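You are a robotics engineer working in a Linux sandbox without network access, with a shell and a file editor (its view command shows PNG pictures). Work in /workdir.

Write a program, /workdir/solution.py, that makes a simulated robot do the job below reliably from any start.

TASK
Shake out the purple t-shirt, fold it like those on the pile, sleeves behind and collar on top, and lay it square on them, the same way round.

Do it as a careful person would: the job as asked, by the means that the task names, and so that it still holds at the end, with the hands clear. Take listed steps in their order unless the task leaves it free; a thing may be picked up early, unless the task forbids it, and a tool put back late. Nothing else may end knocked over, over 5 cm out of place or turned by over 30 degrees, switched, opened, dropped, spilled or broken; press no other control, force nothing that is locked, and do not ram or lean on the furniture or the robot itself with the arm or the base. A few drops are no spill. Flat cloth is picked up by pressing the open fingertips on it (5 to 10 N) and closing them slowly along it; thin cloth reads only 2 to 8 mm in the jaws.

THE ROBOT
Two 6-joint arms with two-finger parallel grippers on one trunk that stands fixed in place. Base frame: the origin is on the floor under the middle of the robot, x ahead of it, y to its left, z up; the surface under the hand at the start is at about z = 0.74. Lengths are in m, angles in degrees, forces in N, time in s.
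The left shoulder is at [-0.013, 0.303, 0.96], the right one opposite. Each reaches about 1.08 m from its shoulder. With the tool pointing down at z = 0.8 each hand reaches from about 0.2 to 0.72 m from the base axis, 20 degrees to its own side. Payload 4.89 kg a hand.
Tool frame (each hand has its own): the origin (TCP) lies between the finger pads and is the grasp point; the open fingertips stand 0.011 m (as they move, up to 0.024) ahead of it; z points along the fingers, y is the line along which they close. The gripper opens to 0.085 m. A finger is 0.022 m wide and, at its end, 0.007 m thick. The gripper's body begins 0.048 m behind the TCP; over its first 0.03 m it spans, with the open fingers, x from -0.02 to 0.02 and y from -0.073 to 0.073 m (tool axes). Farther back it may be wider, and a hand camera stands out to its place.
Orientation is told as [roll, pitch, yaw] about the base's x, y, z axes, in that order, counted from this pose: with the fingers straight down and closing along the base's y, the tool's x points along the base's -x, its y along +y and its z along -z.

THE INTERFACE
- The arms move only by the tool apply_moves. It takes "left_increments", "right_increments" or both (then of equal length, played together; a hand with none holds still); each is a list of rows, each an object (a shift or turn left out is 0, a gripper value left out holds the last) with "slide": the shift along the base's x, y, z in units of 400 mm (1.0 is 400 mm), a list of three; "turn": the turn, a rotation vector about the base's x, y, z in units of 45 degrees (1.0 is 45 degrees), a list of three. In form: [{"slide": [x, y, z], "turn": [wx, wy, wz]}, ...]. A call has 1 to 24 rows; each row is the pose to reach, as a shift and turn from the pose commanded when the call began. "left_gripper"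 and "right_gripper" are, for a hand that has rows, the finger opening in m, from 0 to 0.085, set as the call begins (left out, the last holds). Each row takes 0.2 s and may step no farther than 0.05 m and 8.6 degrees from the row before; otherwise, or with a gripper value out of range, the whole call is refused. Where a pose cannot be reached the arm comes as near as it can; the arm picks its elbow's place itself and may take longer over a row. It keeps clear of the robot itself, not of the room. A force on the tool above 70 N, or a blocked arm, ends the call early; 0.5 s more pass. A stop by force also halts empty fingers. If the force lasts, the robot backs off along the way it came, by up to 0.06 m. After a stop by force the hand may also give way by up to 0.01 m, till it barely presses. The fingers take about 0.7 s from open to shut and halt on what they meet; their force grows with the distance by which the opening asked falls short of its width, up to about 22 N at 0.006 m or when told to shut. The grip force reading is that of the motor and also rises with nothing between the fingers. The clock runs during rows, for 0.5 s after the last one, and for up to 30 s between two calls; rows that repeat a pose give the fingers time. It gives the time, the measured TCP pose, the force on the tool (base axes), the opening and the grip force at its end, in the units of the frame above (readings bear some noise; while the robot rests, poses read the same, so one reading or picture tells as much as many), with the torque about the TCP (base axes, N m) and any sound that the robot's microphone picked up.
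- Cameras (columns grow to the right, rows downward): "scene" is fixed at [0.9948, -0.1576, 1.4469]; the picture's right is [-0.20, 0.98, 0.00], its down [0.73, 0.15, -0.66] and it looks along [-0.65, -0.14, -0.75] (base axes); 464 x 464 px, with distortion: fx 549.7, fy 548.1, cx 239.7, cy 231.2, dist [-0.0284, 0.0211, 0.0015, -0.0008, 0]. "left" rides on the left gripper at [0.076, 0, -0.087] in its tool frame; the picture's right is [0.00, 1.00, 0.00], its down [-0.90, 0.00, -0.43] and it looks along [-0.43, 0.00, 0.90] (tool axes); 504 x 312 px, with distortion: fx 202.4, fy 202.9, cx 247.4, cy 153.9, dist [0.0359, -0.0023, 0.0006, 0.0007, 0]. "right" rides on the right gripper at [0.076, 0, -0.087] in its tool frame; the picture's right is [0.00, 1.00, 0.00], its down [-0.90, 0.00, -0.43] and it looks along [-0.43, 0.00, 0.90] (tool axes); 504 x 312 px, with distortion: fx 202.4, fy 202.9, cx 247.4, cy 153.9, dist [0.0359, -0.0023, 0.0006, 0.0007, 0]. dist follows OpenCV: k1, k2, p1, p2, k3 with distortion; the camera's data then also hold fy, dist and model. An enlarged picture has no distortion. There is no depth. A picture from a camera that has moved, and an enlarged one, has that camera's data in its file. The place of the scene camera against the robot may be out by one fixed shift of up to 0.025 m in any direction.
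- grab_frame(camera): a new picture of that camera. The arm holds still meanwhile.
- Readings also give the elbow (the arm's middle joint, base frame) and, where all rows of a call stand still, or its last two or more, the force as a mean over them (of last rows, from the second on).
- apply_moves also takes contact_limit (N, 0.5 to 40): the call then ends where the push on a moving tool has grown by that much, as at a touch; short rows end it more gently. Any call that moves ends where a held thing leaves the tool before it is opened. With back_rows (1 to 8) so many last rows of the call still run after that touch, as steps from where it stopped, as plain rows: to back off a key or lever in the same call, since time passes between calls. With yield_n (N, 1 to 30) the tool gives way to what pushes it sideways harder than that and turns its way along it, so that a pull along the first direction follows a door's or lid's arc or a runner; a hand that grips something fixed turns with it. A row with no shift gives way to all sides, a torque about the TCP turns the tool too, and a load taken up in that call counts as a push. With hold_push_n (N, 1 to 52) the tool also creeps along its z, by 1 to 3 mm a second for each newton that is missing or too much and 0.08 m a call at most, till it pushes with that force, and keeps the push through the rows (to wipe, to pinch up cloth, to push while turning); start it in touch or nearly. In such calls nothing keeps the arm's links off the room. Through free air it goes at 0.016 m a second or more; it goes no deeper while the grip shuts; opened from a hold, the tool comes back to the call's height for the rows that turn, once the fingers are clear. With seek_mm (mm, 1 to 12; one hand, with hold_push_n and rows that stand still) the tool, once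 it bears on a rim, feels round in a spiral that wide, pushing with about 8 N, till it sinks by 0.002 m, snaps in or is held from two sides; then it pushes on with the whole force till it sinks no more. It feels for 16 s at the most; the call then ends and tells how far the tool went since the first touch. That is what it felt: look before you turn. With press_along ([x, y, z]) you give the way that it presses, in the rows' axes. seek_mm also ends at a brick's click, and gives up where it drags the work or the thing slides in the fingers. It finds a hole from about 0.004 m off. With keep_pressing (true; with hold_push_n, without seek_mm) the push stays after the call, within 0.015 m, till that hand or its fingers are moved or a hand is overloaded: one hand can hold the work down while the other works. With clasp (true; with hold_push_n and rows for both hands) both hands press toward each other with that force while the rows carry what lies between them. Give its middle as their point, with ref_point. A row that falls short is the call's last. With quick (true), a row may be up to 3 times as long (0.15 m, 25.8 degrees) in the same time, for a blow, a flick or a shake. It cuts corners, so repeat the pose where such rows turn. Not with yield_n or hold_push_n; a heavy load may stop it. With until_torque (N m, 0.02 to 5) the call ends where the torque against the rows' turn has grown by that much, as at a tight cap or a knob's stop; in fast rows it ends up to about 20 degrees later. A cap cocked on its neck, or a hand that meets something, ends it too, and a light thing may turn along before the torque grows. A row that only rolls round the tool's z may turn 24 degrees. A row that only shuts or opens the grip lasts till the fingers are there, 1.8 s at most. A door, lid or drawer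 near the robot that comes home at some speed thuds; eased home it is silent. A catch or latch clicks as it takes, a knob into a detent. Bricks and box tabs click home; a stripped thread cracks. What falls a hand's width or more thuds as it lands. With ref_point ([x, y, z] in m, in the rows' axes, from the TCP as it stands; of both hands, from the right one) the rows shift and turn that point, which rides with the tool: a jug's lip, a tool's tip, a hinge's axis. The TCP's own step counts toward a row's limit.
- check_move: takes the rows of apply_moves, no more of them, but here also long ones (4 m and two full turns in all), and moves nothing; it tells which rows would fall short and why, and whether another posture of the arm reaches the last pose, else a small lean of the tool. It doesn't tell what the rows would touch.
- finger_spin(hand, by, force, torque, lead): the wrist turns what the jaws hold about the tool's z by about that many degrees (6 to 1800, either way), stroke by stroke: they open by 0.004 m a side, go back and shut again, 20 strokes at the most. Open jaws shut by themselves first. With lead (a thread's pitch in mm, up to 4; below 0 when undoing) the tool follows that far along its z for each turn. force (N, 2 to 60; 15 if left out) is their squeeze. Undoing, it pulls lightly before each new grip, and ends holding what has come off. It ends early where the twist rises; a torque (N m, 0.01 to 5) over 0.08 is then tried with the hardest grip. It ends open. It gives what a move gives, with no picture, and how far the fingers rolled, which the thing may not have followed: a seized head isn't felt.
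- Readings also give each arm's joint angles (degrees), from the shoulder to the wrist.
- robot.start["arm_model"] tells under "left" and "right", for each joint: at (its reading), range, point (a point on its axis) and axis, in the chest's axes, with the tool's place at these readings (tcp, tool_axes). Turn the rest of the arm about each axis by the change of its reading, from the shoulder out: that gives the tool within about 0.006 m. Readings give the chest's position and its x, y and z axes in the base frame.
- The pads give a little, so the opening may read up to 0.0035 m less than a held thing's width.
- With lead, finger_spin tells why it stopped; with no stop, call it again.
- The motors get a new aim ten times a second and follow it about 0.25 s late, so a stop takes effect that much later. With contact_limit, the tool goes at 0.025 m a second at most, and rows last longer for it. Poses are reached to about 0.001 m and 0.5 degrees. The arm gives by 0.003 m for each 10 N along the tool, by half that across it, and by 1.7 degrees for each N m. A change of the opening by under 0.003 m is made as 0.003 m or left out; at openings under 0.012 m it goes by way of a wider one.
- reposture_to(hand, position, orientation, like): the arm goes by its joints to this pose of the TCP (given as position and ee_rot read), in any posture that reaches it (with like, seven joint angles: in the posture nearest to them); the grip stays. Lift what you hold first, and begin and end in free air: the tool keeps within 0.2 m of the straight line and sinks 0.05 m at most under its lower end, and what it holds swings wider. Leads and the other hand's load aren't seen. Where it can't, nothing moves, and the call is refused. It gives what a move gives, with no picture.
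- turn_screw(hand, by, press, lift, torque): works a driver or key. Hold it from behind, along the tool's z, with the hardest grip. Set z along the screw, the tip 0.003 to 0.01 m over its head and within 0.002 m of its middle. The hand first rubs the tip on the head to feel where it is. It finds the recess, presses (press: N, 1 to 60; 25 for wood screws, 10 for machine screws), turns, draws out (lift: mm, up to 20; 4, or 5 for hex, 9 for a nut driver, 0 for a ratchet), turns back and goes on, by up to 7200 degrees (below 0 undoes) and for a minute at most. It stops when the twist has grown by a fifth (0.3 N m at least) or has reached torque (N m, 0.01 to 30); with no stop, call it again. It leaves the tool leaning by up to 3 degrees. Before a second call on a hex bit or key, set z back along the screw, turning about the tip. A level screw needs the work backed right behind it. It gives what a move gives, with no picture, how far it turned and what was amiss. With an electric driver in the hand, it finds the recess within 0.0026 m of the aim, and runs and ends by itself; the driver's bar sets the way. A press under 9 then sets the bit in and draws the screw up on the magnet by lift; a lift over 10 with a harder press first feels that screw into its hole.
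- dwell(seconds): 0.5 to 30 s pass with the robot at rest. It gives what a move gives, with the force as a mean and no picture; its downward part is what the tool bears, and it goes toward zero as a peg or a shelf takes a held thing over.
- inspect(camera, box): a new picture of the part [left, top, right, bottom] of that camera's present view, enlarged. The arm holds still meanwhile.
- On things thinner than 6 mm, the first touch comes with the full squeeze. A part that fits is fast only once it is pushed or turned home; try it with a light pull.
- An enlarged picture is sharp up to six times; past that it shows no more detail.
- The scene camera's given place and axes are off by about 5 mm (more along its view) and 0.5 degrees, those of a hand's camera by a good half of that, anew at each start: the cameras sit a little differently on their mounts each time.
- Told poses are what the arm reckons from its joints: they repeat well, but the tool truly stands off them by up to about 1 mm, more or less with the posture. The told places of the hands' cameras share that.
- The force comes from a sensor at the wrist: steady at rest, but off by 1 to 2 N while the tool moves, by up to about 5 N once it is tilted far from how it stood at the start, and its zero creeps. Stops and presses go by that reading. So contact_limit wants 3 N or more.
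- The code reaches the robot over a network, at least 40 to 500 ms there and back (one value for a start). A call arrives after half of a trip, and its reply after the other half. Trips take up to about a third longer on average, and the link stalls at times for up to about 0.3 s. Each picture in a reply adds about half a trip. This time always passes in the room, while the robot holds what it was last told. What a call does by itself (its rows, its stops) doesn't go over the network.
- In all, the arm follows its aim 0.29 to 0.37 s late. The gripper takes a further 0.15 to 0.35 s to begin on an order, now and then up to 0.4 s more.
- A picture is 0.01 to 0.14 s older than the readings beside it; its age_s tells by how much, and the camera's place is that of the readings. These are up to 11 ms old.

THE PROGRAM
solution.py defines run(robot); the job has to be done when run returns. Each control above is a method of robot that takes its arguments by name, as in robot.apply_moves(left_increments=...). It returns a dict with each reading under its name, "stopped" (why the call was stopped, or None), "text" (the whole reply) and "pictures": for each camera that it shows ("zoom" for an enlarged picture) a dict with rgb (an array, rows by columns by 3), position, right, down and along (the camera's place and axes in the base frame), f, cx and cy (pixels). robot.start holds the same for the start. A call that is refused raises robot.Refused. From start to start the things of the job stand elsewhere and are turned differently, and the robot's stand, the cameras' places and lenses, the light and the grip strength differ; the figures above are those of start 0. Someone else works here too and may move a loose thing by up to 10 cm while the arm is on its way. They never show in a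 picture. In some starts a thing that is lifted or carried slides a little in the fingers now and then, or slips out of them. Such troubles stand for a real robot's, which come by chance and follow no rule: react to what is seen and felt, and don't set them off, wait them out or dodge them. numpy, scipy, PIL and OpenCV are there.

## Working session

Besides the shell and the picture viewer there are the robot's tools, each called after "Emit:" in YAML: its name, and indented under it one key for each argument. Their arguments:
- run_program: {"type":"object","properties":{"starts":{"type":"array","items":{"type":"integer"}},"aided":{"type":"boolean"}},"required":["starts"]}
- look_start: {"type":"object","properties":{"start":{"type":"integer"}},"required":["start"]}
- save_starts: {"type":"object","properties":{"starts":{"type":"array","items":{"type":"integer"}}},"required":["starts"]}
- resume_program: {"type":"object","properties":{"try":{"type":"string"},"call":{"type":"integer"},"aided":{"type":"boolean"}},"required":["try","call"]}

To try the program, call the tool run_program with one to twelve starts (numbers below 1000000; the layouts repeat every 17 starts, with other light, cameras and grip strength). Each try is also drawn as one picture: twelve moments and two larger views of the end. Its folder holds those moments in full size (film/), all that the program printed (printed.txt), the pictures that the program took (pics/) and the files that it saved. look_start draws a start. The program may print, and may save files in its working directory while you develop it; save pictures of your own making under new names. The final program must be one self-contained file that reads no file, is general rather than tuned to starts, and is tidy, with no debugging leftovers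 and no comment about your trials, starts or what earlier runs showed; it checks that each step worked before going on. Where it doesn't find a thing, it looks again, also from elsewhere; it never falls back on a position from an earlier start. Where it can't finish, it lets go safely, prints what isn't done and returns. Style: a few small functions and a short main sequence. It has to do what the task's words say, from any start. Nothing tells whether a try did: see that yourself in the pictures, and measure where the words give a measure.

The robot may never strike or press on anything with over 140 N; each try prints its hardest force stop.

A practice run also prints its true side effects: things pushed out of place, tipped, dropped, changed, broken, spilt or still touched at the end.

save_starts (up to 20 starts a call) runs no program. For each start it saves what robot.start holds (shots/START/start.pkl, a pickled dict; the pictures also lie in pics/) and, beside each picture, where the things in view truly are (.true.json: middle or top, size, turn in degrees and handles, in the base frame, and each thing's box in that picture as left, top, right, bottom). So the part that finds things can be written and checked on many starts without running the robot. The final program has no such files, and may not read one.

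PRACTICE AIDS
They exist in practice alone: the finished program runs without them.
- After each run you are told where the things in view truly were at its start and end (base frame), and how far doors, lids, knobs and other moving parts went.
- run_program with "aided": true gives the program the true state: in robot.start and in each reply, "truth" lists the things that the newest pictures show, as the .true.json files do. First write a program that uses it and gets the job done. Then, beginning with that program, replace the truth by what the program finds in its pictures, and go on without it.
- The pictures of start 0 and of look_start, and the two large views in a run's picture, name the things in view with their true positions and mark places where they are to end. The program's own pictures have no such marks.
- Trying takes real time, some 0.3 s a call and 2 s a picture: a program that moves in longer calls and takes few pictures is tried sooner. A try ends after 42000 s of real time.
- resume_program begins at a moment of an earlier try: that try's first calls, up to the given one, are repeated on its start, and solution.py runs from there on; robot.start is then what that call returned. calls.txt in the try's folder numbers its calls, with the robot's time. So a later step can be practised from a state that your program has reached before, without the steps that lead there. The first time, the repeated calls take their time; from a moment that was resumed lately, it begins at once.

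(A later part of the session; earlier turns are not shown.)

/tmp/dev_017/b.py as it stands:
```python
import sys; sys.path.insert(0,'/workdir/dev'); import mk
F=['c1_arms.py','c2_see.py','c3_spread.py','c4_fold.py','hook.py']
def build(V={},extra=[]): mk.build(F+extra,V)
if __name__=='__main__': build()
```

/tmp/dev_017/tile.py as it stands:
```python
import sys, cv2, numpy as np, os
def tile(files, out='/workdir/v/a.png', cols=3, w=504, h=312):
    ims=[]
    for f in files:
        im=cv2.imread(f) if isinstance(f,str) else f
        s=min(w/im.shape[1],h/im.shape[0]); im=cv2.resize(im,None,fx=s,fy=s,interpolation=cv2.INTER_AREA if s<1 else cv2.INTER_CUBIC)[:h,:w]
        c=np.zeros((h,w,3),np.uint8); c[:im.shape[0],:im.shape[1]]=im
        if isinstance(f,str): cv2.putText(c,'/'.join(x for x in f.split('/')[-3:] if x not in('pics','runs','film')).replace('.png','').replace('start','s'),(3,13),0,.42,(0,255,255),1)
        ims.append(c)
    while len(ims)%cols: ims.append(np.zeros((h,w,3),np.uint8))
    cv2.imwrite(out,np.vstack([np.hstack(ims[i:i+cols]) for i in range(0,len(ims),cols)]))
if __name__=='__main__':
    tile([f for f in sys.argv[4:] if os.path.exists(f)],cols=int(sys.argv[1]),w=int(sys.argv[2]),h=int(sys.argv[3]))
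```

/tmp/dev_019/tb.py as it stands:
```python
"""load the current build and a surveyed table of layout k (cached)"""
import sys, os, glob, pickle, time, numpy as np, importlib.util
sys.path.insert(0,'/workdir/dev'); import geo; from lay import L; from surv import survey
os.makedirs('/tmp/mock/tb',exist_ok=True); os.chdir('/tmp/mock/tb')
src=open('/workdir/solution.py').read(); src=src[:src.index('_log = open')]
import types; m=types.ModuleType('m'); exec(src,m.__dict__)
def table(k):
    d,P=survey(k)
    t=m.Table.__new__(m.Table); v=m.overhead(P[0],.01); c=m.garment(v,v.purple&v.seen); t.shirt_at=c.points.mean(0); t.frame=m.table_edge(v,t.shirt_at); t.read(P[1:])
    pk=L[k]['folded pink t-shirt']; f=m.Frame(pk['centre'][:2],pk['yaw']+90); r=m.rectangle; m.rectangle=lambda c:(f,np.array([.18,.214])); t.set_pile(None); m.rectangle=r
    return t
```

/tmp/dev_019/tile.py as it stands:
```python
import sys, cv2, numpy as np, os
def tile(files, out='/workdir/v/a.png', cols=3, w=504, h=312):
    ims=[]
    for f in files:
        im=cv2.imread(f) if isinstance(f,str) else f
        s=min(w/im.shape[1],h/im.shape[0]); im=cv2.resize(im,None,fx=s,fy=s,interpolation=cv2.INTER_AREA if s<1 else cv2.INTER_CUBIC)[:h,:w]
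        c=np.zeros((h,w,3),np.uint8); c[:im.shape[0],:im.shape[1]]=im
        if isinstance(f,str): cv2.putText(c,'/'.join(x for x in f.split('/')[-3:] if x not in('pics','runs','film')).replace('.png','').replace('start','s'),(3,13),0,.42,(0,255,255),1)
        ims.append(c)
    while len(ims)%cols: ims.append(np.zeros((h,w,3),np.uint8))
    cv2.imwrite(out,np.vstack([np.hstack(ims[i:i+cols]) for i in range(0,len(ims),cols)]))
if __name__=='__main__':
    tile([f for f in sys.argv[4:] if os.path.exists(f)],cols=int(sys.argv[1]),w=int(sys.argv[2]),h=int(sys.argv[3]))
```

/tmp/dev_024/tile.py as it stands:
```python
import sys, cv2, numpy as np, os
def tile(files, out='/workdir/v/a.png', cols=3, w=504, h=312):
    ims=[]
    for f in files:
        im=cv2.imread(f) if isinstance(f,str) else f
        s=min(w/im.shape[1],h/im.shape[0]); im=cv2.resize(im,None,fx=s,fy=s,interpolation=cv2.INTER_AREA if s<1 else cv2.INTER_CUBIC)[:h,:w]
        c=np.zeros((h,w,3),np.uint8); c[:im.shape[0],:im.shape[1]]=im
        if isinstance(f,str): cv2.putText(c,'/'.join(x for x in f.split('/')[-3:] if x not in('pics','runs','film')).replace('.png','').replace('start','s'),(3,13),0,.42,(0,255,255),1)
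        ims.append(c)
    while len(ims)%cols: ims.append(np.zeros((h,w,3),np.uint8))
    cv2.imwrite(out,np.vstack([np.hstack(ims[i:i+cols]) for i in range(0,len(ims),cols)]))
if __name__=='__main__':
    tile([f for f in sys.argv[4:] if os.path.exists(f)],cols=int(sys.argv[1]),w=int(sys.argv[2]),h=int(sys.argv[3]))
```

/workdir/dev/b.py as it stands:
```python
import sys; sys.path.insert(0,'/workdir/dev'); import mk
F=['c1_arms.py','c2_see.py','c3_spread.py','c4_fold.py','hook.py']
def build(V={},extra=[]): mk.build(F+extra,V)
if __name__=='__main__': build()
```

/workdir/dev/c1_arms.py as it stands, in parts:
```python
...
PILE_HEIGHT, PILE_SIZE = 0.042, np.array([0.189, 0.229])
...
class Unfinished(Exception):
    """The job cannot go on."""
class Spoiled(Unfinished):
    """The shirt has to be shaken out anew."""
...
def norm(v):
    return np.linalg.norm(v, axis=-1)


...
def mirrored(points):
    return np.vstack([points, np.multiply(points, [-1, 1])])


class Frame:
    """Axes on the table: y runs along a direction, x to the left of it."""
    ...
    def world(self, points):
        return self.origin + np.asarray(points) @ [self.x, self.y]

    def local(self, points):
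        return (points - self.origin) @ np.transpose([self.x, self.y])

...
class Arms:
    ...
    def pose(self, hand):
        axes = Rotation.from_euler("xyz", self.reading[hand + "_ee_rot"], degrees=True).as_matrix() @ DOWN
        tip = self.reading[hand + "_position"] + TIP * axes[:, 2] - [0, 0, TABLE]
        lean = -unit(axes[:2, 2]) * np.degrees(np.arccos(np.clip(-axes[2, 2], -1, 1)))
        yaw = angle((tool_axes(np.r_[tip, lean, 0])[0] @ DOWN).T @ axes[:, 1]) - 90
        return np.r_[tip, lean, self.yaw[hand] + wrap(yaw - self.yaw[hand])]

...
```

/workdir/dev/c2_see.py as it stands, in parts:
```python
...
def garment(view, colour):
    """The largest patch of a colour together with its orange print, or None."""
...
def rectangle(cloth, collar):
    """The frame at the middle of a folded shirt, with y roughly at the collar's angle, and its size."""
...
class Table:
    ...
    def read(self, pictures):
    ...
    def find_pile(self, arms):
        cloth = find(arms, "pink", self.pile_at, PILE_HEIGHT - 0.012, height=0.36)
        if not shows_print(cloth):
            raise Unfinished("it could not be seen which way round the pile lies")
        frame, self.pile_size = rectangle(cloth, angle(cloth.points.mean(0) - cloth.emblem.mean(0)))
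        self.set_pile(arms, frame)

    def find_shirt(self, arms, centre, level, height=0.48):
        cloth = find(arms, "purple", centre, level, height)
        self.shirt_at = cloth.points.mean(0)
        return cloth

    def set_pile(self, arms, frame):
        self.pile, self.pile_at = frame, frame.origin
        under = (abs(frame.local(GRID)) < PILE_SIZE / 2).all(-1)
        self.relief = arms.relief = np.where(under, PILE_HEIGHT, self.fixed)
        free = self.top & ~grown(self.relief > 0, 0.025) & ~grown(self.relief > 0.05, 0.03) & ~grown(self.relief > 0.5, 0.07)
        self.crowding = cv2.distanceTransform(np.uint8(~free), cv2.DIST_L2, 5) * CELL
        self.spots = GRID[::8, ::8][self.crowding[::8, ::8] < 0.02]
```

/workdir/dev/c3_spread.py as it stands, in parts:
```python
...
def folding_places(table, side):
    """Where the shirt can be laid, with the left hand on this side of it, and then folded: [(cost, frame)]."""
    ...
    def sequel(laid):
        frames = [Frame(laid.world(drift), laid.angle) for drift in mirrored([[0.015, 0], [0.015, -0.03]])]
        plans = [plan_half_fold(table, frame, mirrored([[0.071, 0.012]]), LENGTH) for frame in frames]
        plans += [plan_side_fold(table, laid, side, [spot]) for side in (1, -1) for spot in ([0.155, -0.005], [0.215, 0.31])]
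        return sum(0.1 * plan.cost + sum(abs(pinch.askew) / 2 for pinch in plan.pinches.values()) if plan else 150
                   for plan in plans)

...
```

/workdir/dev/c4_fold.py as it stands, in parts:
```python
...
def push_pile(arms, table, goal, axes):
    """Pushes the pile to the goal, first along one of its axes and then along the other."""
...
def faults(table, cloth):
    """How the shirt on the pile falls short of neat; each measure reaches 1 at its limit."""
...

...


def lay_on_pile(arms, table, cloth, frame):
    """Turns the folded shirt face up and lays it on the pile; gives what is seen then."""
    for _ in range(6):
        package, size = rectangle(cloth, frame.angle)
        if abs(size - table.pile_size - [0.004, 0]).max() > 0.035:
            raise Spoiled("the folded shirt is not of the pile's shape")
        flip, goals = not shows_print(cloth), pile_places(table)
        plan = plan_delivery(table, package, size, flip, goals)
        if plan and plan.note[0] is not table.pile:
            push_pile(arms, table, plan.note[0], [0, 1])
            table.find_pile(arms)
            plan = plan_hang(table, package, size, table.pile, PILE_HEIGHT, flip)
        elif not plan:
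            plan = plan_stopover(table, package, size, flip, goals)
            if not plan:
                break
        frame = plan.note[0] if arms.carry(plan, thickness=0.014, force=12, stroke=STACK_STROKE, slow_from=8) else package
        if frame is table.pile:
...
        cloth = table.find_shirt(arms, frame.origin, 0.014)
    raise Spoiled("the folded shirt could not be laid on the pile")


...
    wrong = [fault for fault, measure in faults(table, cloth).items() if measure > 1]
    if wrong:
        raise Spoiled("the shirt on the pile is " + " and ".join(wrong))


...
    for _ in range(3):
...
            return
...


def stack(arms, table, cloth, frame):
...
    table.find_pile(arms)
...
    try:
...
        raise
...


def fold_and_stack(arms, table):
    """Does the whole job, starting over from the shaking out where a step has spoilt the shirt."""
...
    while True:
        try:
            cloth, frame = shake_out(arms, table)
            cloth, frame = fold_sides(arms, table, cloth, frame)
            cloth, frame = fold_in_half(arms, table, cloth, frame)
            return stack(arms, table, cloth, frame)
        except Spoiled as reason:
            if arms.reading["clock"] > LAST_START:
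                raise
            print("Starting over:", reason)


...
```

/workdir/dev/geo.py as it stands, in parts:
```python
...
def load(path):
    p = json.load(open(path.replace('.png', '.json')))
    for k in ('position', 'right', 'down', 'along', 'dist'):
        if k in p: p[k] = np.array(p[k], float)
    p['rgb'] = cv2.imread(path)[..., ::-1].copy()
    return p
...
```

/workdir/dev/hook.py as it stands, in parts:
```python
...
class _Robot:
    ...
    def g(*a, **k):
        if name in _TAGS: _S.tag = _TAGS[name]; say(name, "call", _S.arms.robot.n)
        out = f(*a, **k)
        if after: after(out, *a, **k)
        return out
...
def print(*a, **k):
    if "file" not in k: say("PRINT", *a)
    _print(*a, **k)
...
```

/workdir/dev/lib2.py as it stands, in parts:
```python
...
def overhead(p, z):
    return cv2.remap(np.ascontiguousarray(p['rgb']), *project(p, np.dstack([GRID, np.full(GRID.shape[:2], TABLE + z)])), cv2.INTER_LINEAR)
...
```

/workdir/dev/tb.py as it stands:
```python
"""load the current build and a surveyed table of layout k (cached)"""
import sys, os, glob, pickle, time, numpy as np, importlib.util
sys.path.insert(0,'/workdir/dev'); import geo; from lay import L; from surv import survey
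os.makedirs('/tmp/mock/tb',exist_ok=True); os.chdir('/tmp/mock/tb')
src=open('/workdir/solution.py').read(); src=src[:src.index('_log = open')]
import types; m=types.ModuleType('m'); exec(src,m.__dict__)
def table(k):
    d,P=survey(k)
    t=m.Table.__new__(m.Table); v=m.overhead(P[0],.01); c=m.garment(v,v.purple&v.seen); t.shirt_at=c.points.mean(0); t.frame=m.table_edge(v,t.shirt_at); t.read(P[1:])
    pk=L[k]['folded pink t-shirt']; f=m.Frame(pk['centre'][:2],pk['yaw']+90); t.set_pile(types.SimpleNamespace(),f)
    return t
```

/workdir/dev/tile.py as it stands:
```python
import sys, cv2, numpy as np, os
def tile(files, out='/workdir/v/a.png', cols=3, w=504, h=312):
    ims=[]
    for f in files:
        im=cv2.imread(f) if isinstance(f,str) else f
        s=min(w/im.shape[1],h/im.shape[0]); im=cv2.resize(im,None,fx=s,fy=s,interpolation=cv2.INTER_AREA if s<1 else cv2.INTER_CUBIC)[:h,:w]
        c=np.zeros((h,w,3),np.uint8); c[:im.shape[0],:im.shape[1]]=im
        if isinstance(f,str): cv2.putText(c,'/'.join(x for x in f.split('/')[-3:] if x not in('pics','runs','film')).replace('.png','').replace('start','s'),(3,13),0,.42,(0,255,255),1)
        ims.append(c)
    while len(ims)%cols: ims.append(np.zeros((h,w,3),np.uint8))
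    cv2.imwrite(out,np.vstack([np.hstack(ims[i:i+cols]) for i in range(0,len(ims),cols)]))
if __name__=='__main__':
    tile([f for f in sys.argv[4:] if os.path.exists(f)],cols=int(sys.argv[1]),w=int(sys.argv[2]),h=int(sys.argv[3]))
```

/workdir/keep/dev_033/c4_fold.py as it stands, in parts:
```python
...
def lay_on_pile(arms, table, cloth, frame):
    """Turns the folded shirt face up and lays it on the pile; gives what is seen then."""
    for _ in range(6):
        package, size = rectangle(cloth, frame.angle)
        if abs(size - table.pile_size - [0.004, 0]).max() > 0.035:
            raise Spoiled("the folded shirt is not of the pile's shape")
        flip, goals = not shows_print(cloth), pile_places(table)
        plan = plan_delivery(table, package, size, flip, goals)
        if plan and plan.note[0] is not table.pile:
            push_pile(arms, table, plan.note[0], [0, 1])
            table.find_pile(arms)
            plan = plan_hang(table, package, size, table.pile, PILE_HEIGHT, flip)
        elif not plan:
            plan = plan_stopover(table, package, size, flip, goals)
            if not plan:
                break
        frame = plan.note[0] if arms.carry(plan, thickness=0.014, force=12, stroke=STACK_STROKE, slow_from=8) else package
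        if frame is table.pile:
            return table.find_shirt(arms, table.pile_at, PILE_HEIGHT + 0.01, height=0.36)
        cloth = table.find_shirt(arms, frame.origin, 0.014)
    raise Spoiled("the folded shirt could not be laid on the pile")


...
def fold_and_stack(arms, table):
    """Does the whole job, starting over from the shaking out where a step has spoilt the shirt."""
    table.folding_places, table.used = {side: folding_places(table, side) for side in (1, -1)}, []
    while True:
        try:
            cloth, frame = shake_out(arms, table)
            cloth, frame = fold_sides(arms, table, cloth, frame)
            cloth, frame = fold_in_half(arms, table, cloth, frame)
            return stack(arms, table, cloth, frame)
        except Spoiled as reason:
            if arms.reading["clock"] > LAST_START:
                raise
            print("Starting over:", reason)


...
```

```bash
cd /workdir/dev; python3 - <<'E'
def sub(f,a,b,n=1):
    s=open(f).read(); assert s.count(a)==1,(f,a,s.count(a))
    open(f,'w').write(s.replace(a,b))
sub('c3_spread.py','mirrored([[0.066, 0.012]])','mirrored([[0.071, 0.012]])')
s=open('c4_fold.py').read()
a=s.index('def stack('); b=s.index('def fold_and_stack')
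s=s[:a]+'''def check(table, cloth):
    wrong = [fault for fault, measure in faults(table, cloth).items() if measure > 1]
    if wrong:
        raise Spoiled("the shirt on the pile is " + " and ".join(wrong))


def put_back(arms, table, cloth):
    """Pushes the pile back to where it stood, following it by the shirt on top."""
    for _ in range(3):
        if norm(table.pile.origin - table.home.origin) < 0.03:
            return
        pile, before = table.pile, rectangle(cloth, table.pile.angle)[0]
        push_pile(arms, table, table.home, [1, 0])
        cloth = look_at_pile(arms, table)
        after = rectangle(cloth, pile.angle)[0]
        table.set_pile(arms, Frame(after.world(before.local(pile.origin)), pile.angle + after.angle - before.angle))
        check(table, cloth)
    if norm(table.pile.origin - table.home.origin) > 0.045:
        raise Unfinished("the pile could not be pushed back to its place")


def stack(arms, table, cloth, frame):
    """Lays the folded shirt on the pile, checks it, and puts the pile back if it was drawn nearer."""
    table.find_pile(arms)
    table.home = table.home or table.pile
    try:
        cloth = lay_on_pile(arms, table, cloth, frame)
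        check(table, cloth)
    except Spoiled:
        push_pile(arms, table, table.home, [1, 0])
        raise
    put_back(arms, table, cloth)


'''+s[b:]
s=s.replace('''            return table.find_shirt(arms, table.pile_at, PILE_HEIGHT + 0.01, height=0.36)
''','''            return look_at_pile(arms, table)
''')
s=s.replace('''def lay_on_pile(''','''def look_at_pile(arms, table):
    return table.find_shirt(arms, table.pile_at, PILE_HEIGHT + 0.015, height=0.36)


def lay_on_pile(''')
s=s.replace('''    table.folding_places, table.used = {side: folding_places(table, side) for side in (1, -1)}, []
''','''    table.folding_places, table.used, table.home = {side: folding_places(table, side) for side in (1, -1)}, [], None
''')
open('c4_fold.py','w').write(s)
E
python3 b.py
cat > t_f2.py <<'E'
"""faults on all on-pile pictures of given runs; draws outline profiles"""
from tb import *
import types,re,cv2,ast
from tile import tile
def cases(run):
    for d in sorted(glob.glob(f'/workdir/runs/{run}*/')):
        pile=None; size=None; tag=''; Ls=open(d+'log.txt').read().split('\n')
        pics=sorted(glob.glob(d+'pics/*.png'))
        for i,l in enumerate(Ls):
            a=lambda l:list(map(float,re.findall(r'-?\d+\.\d+',l)))
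            if re.search(r'\d+   pile \[',l): pile=a(l)[1:4]
            if 'see purple' in l: see=l
            if '  faults' in l:
                size=a(l)[-2:]; call=int(see.split()[5])
                t=[ast.literal_eval(x) for x in re.findall(r'\{[^{}]*\}',see)]; t=[x for x in t if any('own' in k for k in x)]
                z=None
                if t: t=t[0]; z=[round(p[2]-.74,3) for p in t[[k for k in t if 'own' in k][0]][:2]]
                yield d,call,pics,pile,size,z,see.split()[3]
if __name__=='__main__':
    for d,call,pics,pile,size,z,k in cases(sys.argv[1]): print(d[14:],call,pile,size,z,k,[os.path.basename(p) for p in pics][-3:])
E
python3 t_f2.py 033; grep -n grab /workdir/runs/033_start70/calls.txt | tail -5; ls /workdir/runs/033_start70/pics | tail
```

```text
[]
033_start65/ 120 [0.475, -0.463, -38.5] [0.179, 0.212] [0.046, 0.03] 11 ['293_right.png', '305_right.png', '307_right.png']
033_start67/ 162 [0.459, -0.519, -14.4] [0.175, 0.208] [0.049, 0.002] 15 ['170_right.png', '184_right.png', '200_right.png']
033_start70/ 125 [0.429, -0.45, -40.3] [0.174, 0.207] [0.044, 0.045] 11 ['143_right.png', '158_right.png', '170_right.png']
033_start70/ 136 [0.415, -0.602, -40.3] [0.174, 0.207] [0.044, 0.045] 12 ['143_right.png', '158_right.png', '170_right.png']
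033_start71/ 166 [0.707, -0.175, -25.9] [0.176, 0.209] [0.003, 0.03] 17 ['260_left.png', '274_left.png', '287_left.png']
033_start72/ 148 [0.418, -0.519, -35.5] [0.176, 0.208] [0.05, 0.056] 13 ['267_right.png', '281_right.png', '291_right.png']
033_start72/ 158 [0.435, -0.665, -35.5] [0.176, 0.208] [0.05, 0.056] 14 ['267_right.png', '281_right.png', '291_right.png']
033_start73/ 114 [0.578, -0.249, 19.2] [0.175, 0.208] [0.047, 0.002] 11 ['249_left.png', '251_right.png', '262_right.png']
033_start73/ 221 [0.59, -0.254, 22.6] [0.175, 0.208] [0.02, 0.019] 22 ['249_left.png', '251_right.png', '262_right.png']
033_start75/ 158 [0.659, -0.133, 14.7] [0.176, 0.209] [0.053, 0.049] 14 ['170_right.png', '184_left.png', '196_right.png']
033_start76/ 129 [0.404, -0.583, -21.6] [0.176, 0.211] [0.043, 0.047] 15 ['272_right.png', '285_right.png', '287_right.png']
033_start77/ 117 [0.363, -0.552, -30.9] [0.178, 0.211] [0.002, 0.049] 11 ['280_right.png', '294_right.png', '301_right.png']
033_start77/ 123 [0.441, -0.599, -30.9] [0.178, 0.211] [0.002, 0.047] 12 ['280_right.png', '294_right.png', '301_right.png']
033_start77/ 251 [0.367, -0.53, -60.2] [0.178, 0.211] [0.043, 0.04] 24 ['280_right.png', '294_right.png', '301_right.png']
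033_start77/ 257 [0.426, -0.634, -60.2] [0.178, 0.211] [0.043, 0.04] 25 ['280_right.png', '294_right.png', '301_right.png']
91:91 264.2 s grab_frame
102:102 327.9 s grab_frame
112:112 358.5 s grab_frame
125:125 407.1 s grab_frame
136:136 438.3 s grab_frame
118_right.json
118_right.png
131_right.json
131_right.png
143_right.json
143_right.png
158_right.json
158_right.png
170_right.json
170_right.png
```

```bash
cd /workdir/dev; cat > t_f2.py <<'E'
"""faults on all on-pile pictures of given runs; draws outline profiles"""
from tb import *
import types,re,cv2,ast
from tile import tile
def cases(run):
    for d in sorted(glob.glob(f'/workdir/runs/{run}*/')):
        pile=None; size=None; tag=''; Ls=open(d+'log.txt').read().split('\n')
        pics=[p for p in sorted(glob.glob(d+'pics/*.png'),key=lambda p:int(os.path.basename(p).split('_')[0])) if not os.path.basename(p).startswith('000')]
        grabs=[int(l.split()[0]) for l in open(d+'calls.txt') if 'grab_frame' in l]
        for i,l in enumerate(Ls):
            a=lambda l:list(map(float,re.findall(r'-?\d+\.\d+',l)))
            if re.search(r'\d+   pile \[',l): pile=a(l)[1:4]
            if 'see purple' in l: see=l
            if '  faults' in l:
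                size=a(l)[-2:]; call=int(see.split()[5])
                t=[ast.literal_eval(x) for x in re.findall(r'\{[^{}]*\}',see)]; t=[x for x in t if any('own' in k for k in x)]
                z=None
                if t: t=t[0]; z=[round(p[2]-.74,3) for p in t[[k for k in t if 'own' in k][0]][:2]]
                yield d,pics[grabs.index(call)],pile,size,z,see.split()[3]
if __name__=='__main__':
    ims=[]
    for run in sys.argv[1:]:
      for d,pic,pile,size,z,k in cases(run):
        P=geo.load(pic); v=m.overhead(P,.057); c=m.garment(v,v.purple&v.seen)
        t=types.SimpleNamespace(pile=m.Frame(pile[:2],pile[2]),pile_at=np.array(pile[:2]),pile_size=np.array(size))
        F=m.faults(t,c); pk,S=m.rectangle(c,pile[2])
        print(d[14:-1],k,z,S.round(3),{k[:9]:round(float(x),2) for k,x in F.items()},'cam',pk.local(np.array(P['position'][:2])).round(2),round(P['position'][2]-.74,2))
        res=.0007; g=np.stack(np.meshgrid(np.arange(.15,-.15,-res),np.arange(.15,-.15,-res)),-1)
        ray=np.dstack([pk.world(g),np.full(g.shape[:2],.797)])-P['position']; dd=ray@P['along']; x,y=ray@P['right']/dd,ray@P['down']/dd
        k1,k2=P['dist'][:2]; r2=x*x+y*y; q=1+r2*(k1+r2*k2)
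        im=np.ascontiguousarray(cv2.remap(np.ascontiguousarray(P['rgb']),np.float32(P['f']*x*q+P['cx']),np.float32(P['fy']*y*q+P['cy']),cv2.INTER_CUBIC)[...,::-1])
        for p in pk.local(c.outline): cv2.circle(im,(int((.15-p[0])/res),int((.15-p[1])/res)),1,(0,255,0),-1)
        cv2.putText(im,f'{d[-3:-1]} {k} {z}',(3,16),0,.55,(0,0,255),2); cv2.putText(im,f'{max(F.values()):.2f} {max(F,key=F.get)[:16]}',(3,420),0,.55,(0,0,255),2); ims.append(im)
    cv2.imwrite('/workdir/v/a.png',np.vstack([np.hstack((ims+[0*ims[0]]*5)[i:i+5]) for i in range(0,len(ims),5)]))
E
python3 t_f2.py 033
```

```text
033_start65 11 [0.046, 0.03] [0.208 0.234] {'of anothe': 1.02, 'off the p': 0.71, 'askew': 0.25, 'ragged': 0.78, 'not showi': 0.73} cam [-0.06 -0.09] 0.48
033_start67 15 [0.049, 0.002] [0.197 0.226] {'of anothe': 0.69, 'off the p': 0.49, 'askew': 0.5, 'ragged': 0.79, 'not showi': 0.91} cam [ 0.   -0.11] 0.48
033_start70 11 [0.044, 0.045] [0.199 0.213] {'of anothe': 0.82, 'off the p': 0.7, 'askew': 0.12, 'ragged': 0.58, 'not showi': 0.88} cam [-0.07 -0.09] 0.48
033_start70 12 [0.044, 0.045] [0.2   0.213] {'of anothe': 0.87, 'off the p': 0.66, 'askew': 0.25, 'ragged': 0.53, 'not showi': 0.86} cam [-0.02 -0.12] 0.48
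033_start71 17 [0.003, 0.03] [0.193 0.223] {'of anothe': 0.49, 'off the p': 0.62, 'askew': 0.38, 'ragged': 0.56, 'not showi': 1.04} cam [-0.07 -0.09] 0.48
033_start72 13 [0.05, 0.056] [0.194 0.205] {'of anothe': 0.52, 'off the p': 0.55, 'askew': 0.12, 'ragged': 0.35, 'not showi': 0.91} cam [-0.04 -0.12] 0.48
033_start72 14 [0.05, 0.056] [0.195 0.204] {'of anothe': 0.55, 'off the p': 1.14, 'askew': 1.12, 'ragged': 0.37, 'not showi': 0.93} cam [ 0.01 -0.14] 0.48
033_start73 11 [0.047, 0.002] [0.203 0.219] {'of anothe': 0.97, 'off the p': 0.88, 'askew': 0.38, 'ragged': 0.6, 'not showi': 0.77} cam [ 0.   -0.12] 0.48
033_start73 22 [0.02, 0.019] [0.198 0.232] {'of anothe': 0.79, 'off the p': 0.61, 'askew': 0.38, 'ragged': 0.84, 'not showi': 0.72} cam [ 0.02 -0.11] 0.48
033_start75 14 [0.053, 0.049] [0.194 0.216] {'of anothe': 0.51, 'off the p': 0.68, 'askew': 0.5, 'ragged': 0.33, 'not showi': 0.81} cam [-0.02 -0.12] 0.48
033_start76 15 [0.043, 0.047] [0.211 0.22 ] {'of anothe': 1.25, 'off the p': 0.93, 'askew': 0.5, 'ragged': 0.54, 'not showi': 0.76} cam [-0.   -0.12] 0.48
033_start77 11 [0.002, 0.049] [0.202 0.226] {'of anothe': 0.79, 'off the p': 0.46, 'askew': 0.62, 'ragged': 0.57, 'not showi': 0.72} cam [-0.02 -0.11] 0.48
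033_start77 12 [0.002, 0.047] [0.202 0.228] {'of anothe': 0.8, 'off the p': 2.82, 'askew': 3.5, 'ragged': 0.63, 'not showi': 0.72} cam [-0.03 -0.1 ] 0.48
033_start77 24 [0.043, 0.04] [0.204 0.229] {'of anothe': 0.85, 'off the p': 0.95, 'askew': 0.62, 'ragged': 0.66, 'not showi': 0.65} cam [-0.07 -0.08] 0.48
033_start77 25 [0.043, 0.04] [0.203 0.228] {'of anothe': 0.84, 'off the p': 0.85, 'askew': 0.5, 'ragged': 0.69, 'not showi': 0.66} cam [-0.06 -0.1 ] 0.48
```

View /workdir/v/a.png

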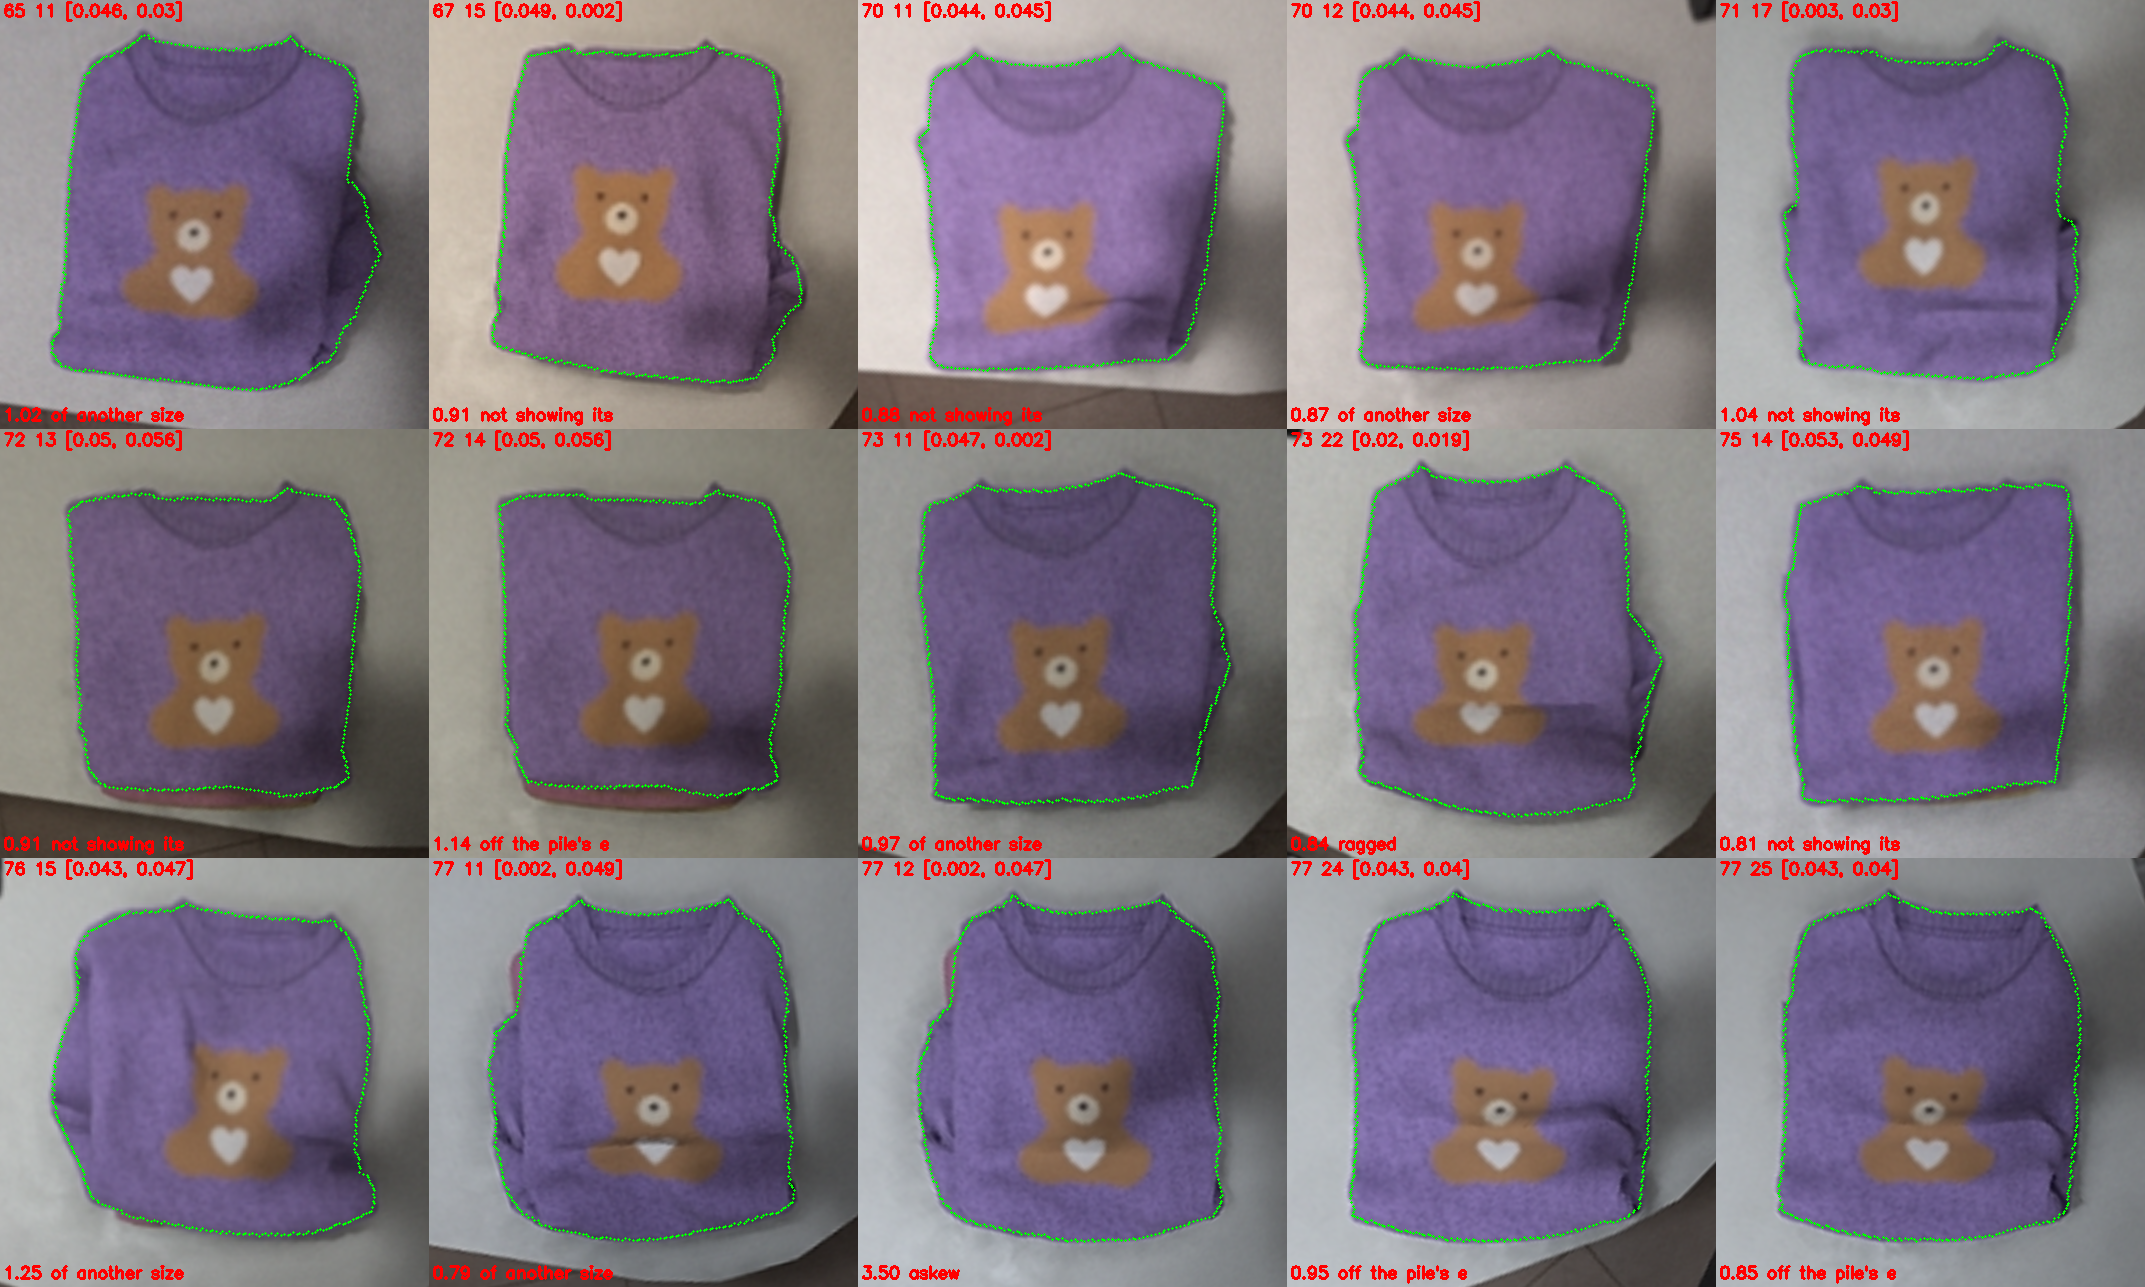

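```bash
cd /workdir; ls runs/033_start70/film | head -30; python3 - <<'E'
import cv2,glob,numpy as np,sys
sys.path.insert(0,'dev'); from tile import tile
fs=[sorted(glob.glob(f'runs/033_start{s}/film/*.png'))[i] for s in (70,75,67) for i in (-1,-2,-3)]
print(fs)
ims=[cv2.resize(cv2.imread(f),(660,500)) for f in fs]
cv2.imwrite('v/a.png',np.vstack([np.hstack(ims[i:i+3]) for i in (0,3,6)]))
E
```

```text
00_0s.png
01_18s.png
02_55s.png
03_84s.png
04_105s.png
05_135s.png
06_162s.png
07_192s.png
08_227s.png
09_315s.png
10_383s.png
11_441s.png
['runs/033_start70/film/11_441s.png', 'runs/033_start70/film/10_383s.png', 'runs/033_start70/film/09_315s.png', 'runs/033_start75/film/11_505s.png', 'runs/033_start75/film/10_430s.png', 'runs/033_start75/film/09_353s.png', 'runs/033_start67/film/11_514s.png', 'runs/033_start67/film/10_427s.png', 'runs/033_start67/film/09_342s.png']
```

View /workdir/v/a.png

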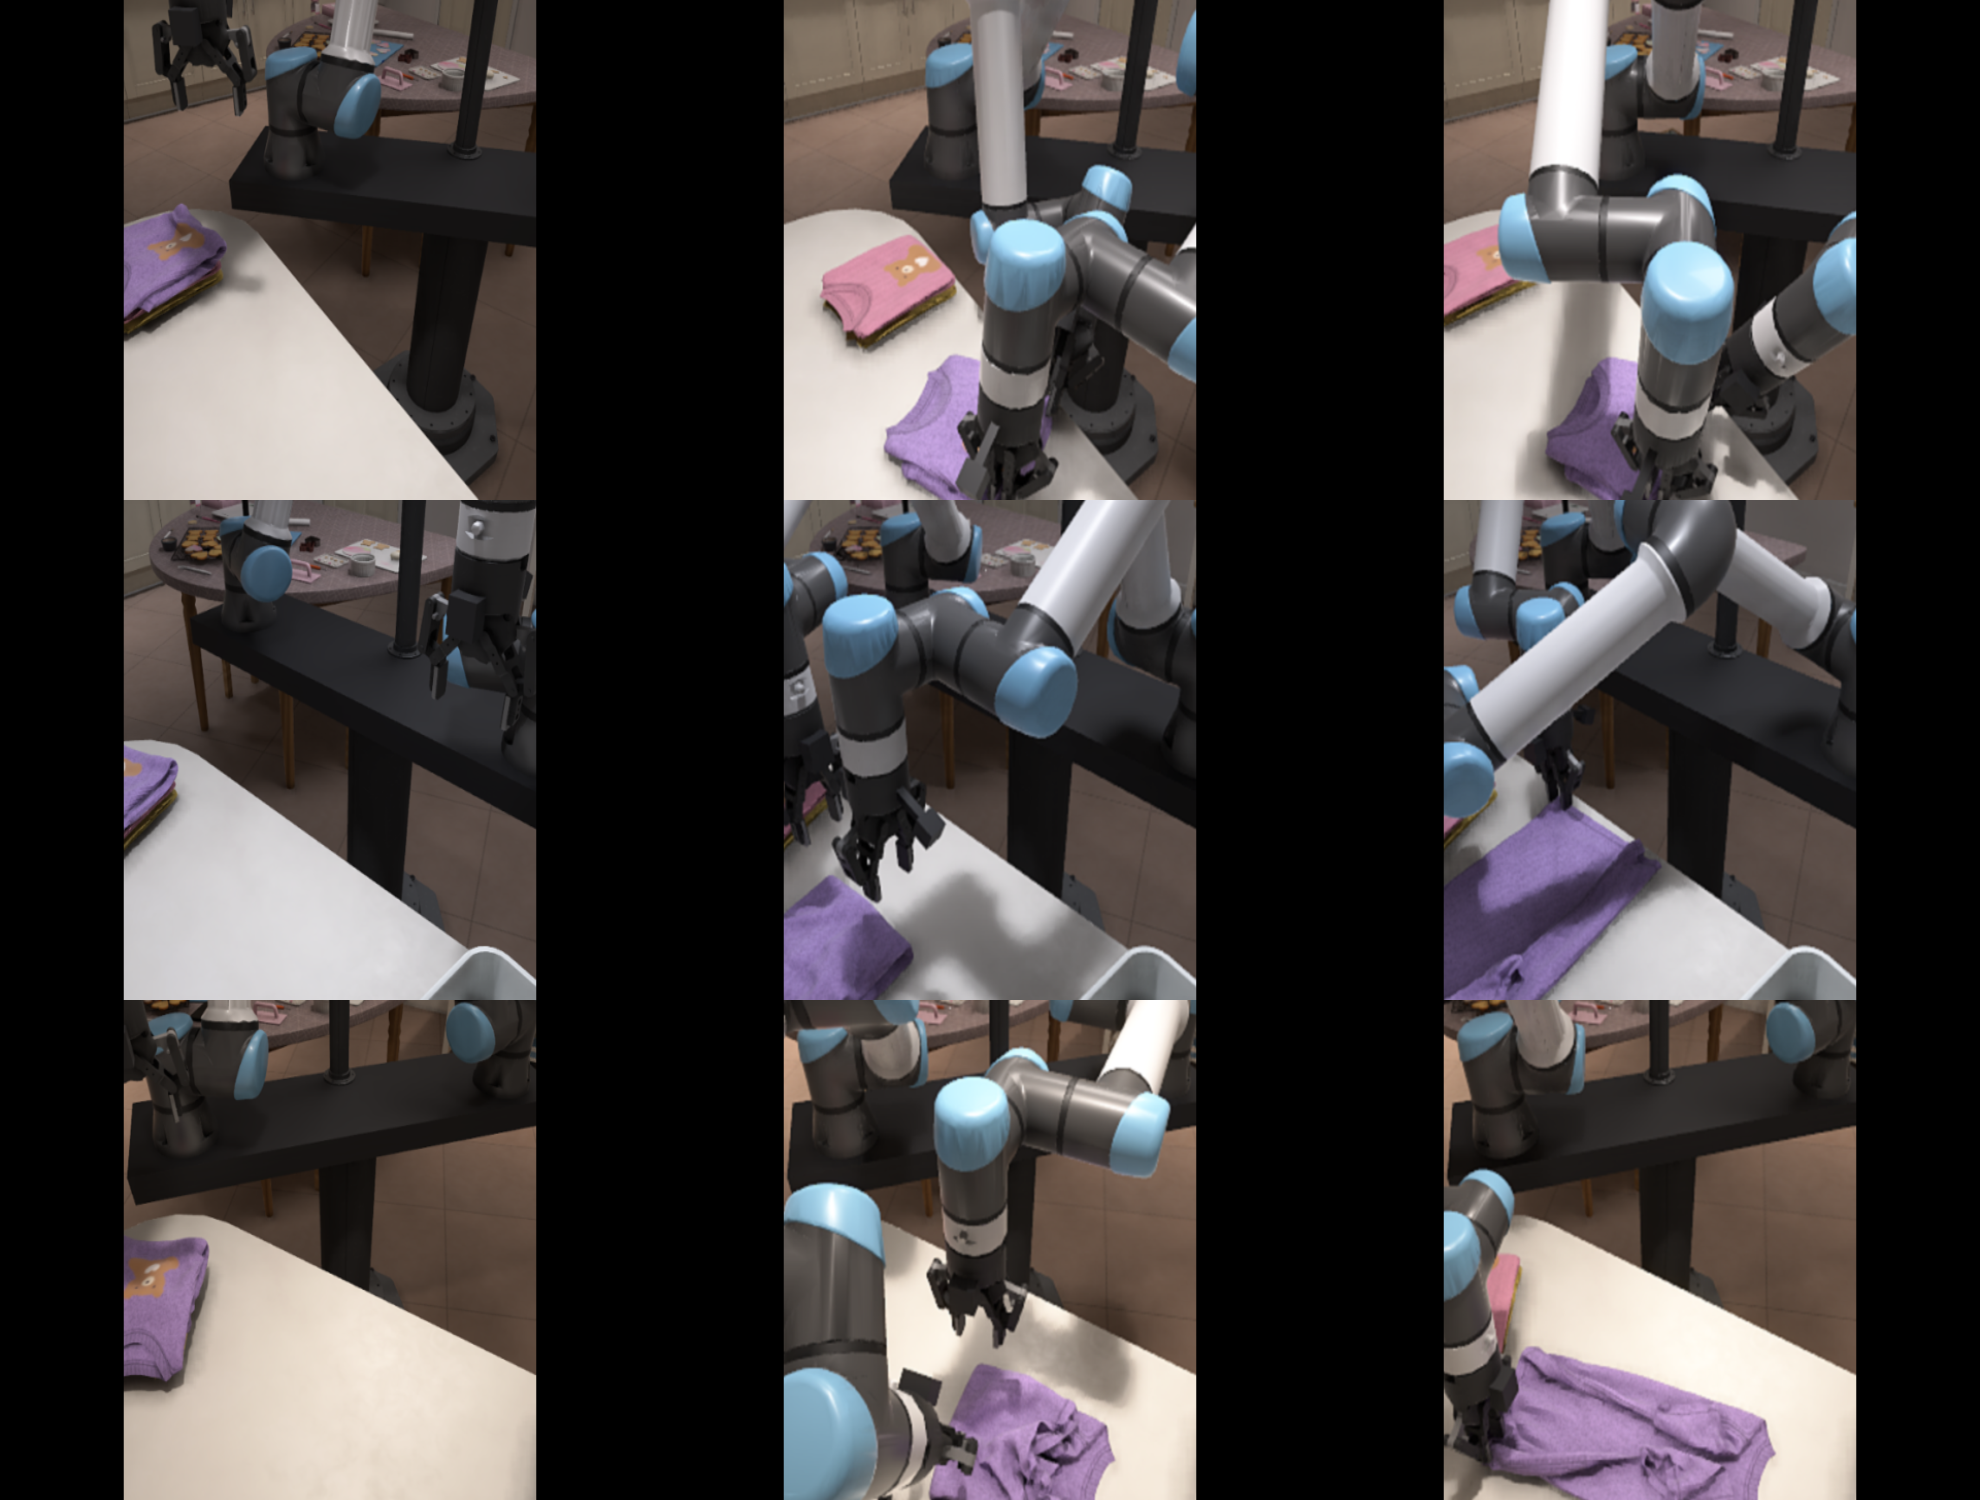

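```bash
cd /workdir; python3 - <<'E'
import cv2,glob,numpy as np,sys
ims=[]
for s in (70,75,72,77):
    im=cv2.imread(f'runs/033_start{s}/film.png'); print(im.shape); h=im.shape[0]; ims.append(im[int(h*.55):])
a=np.vstack(ims); cv2.imwrite('v/a.png',a)
E
```

```text
(1000, 1280, 3)
(1000, 1280, 3)
(1000, 1280, 3)
(1000, 1280, 3)
```

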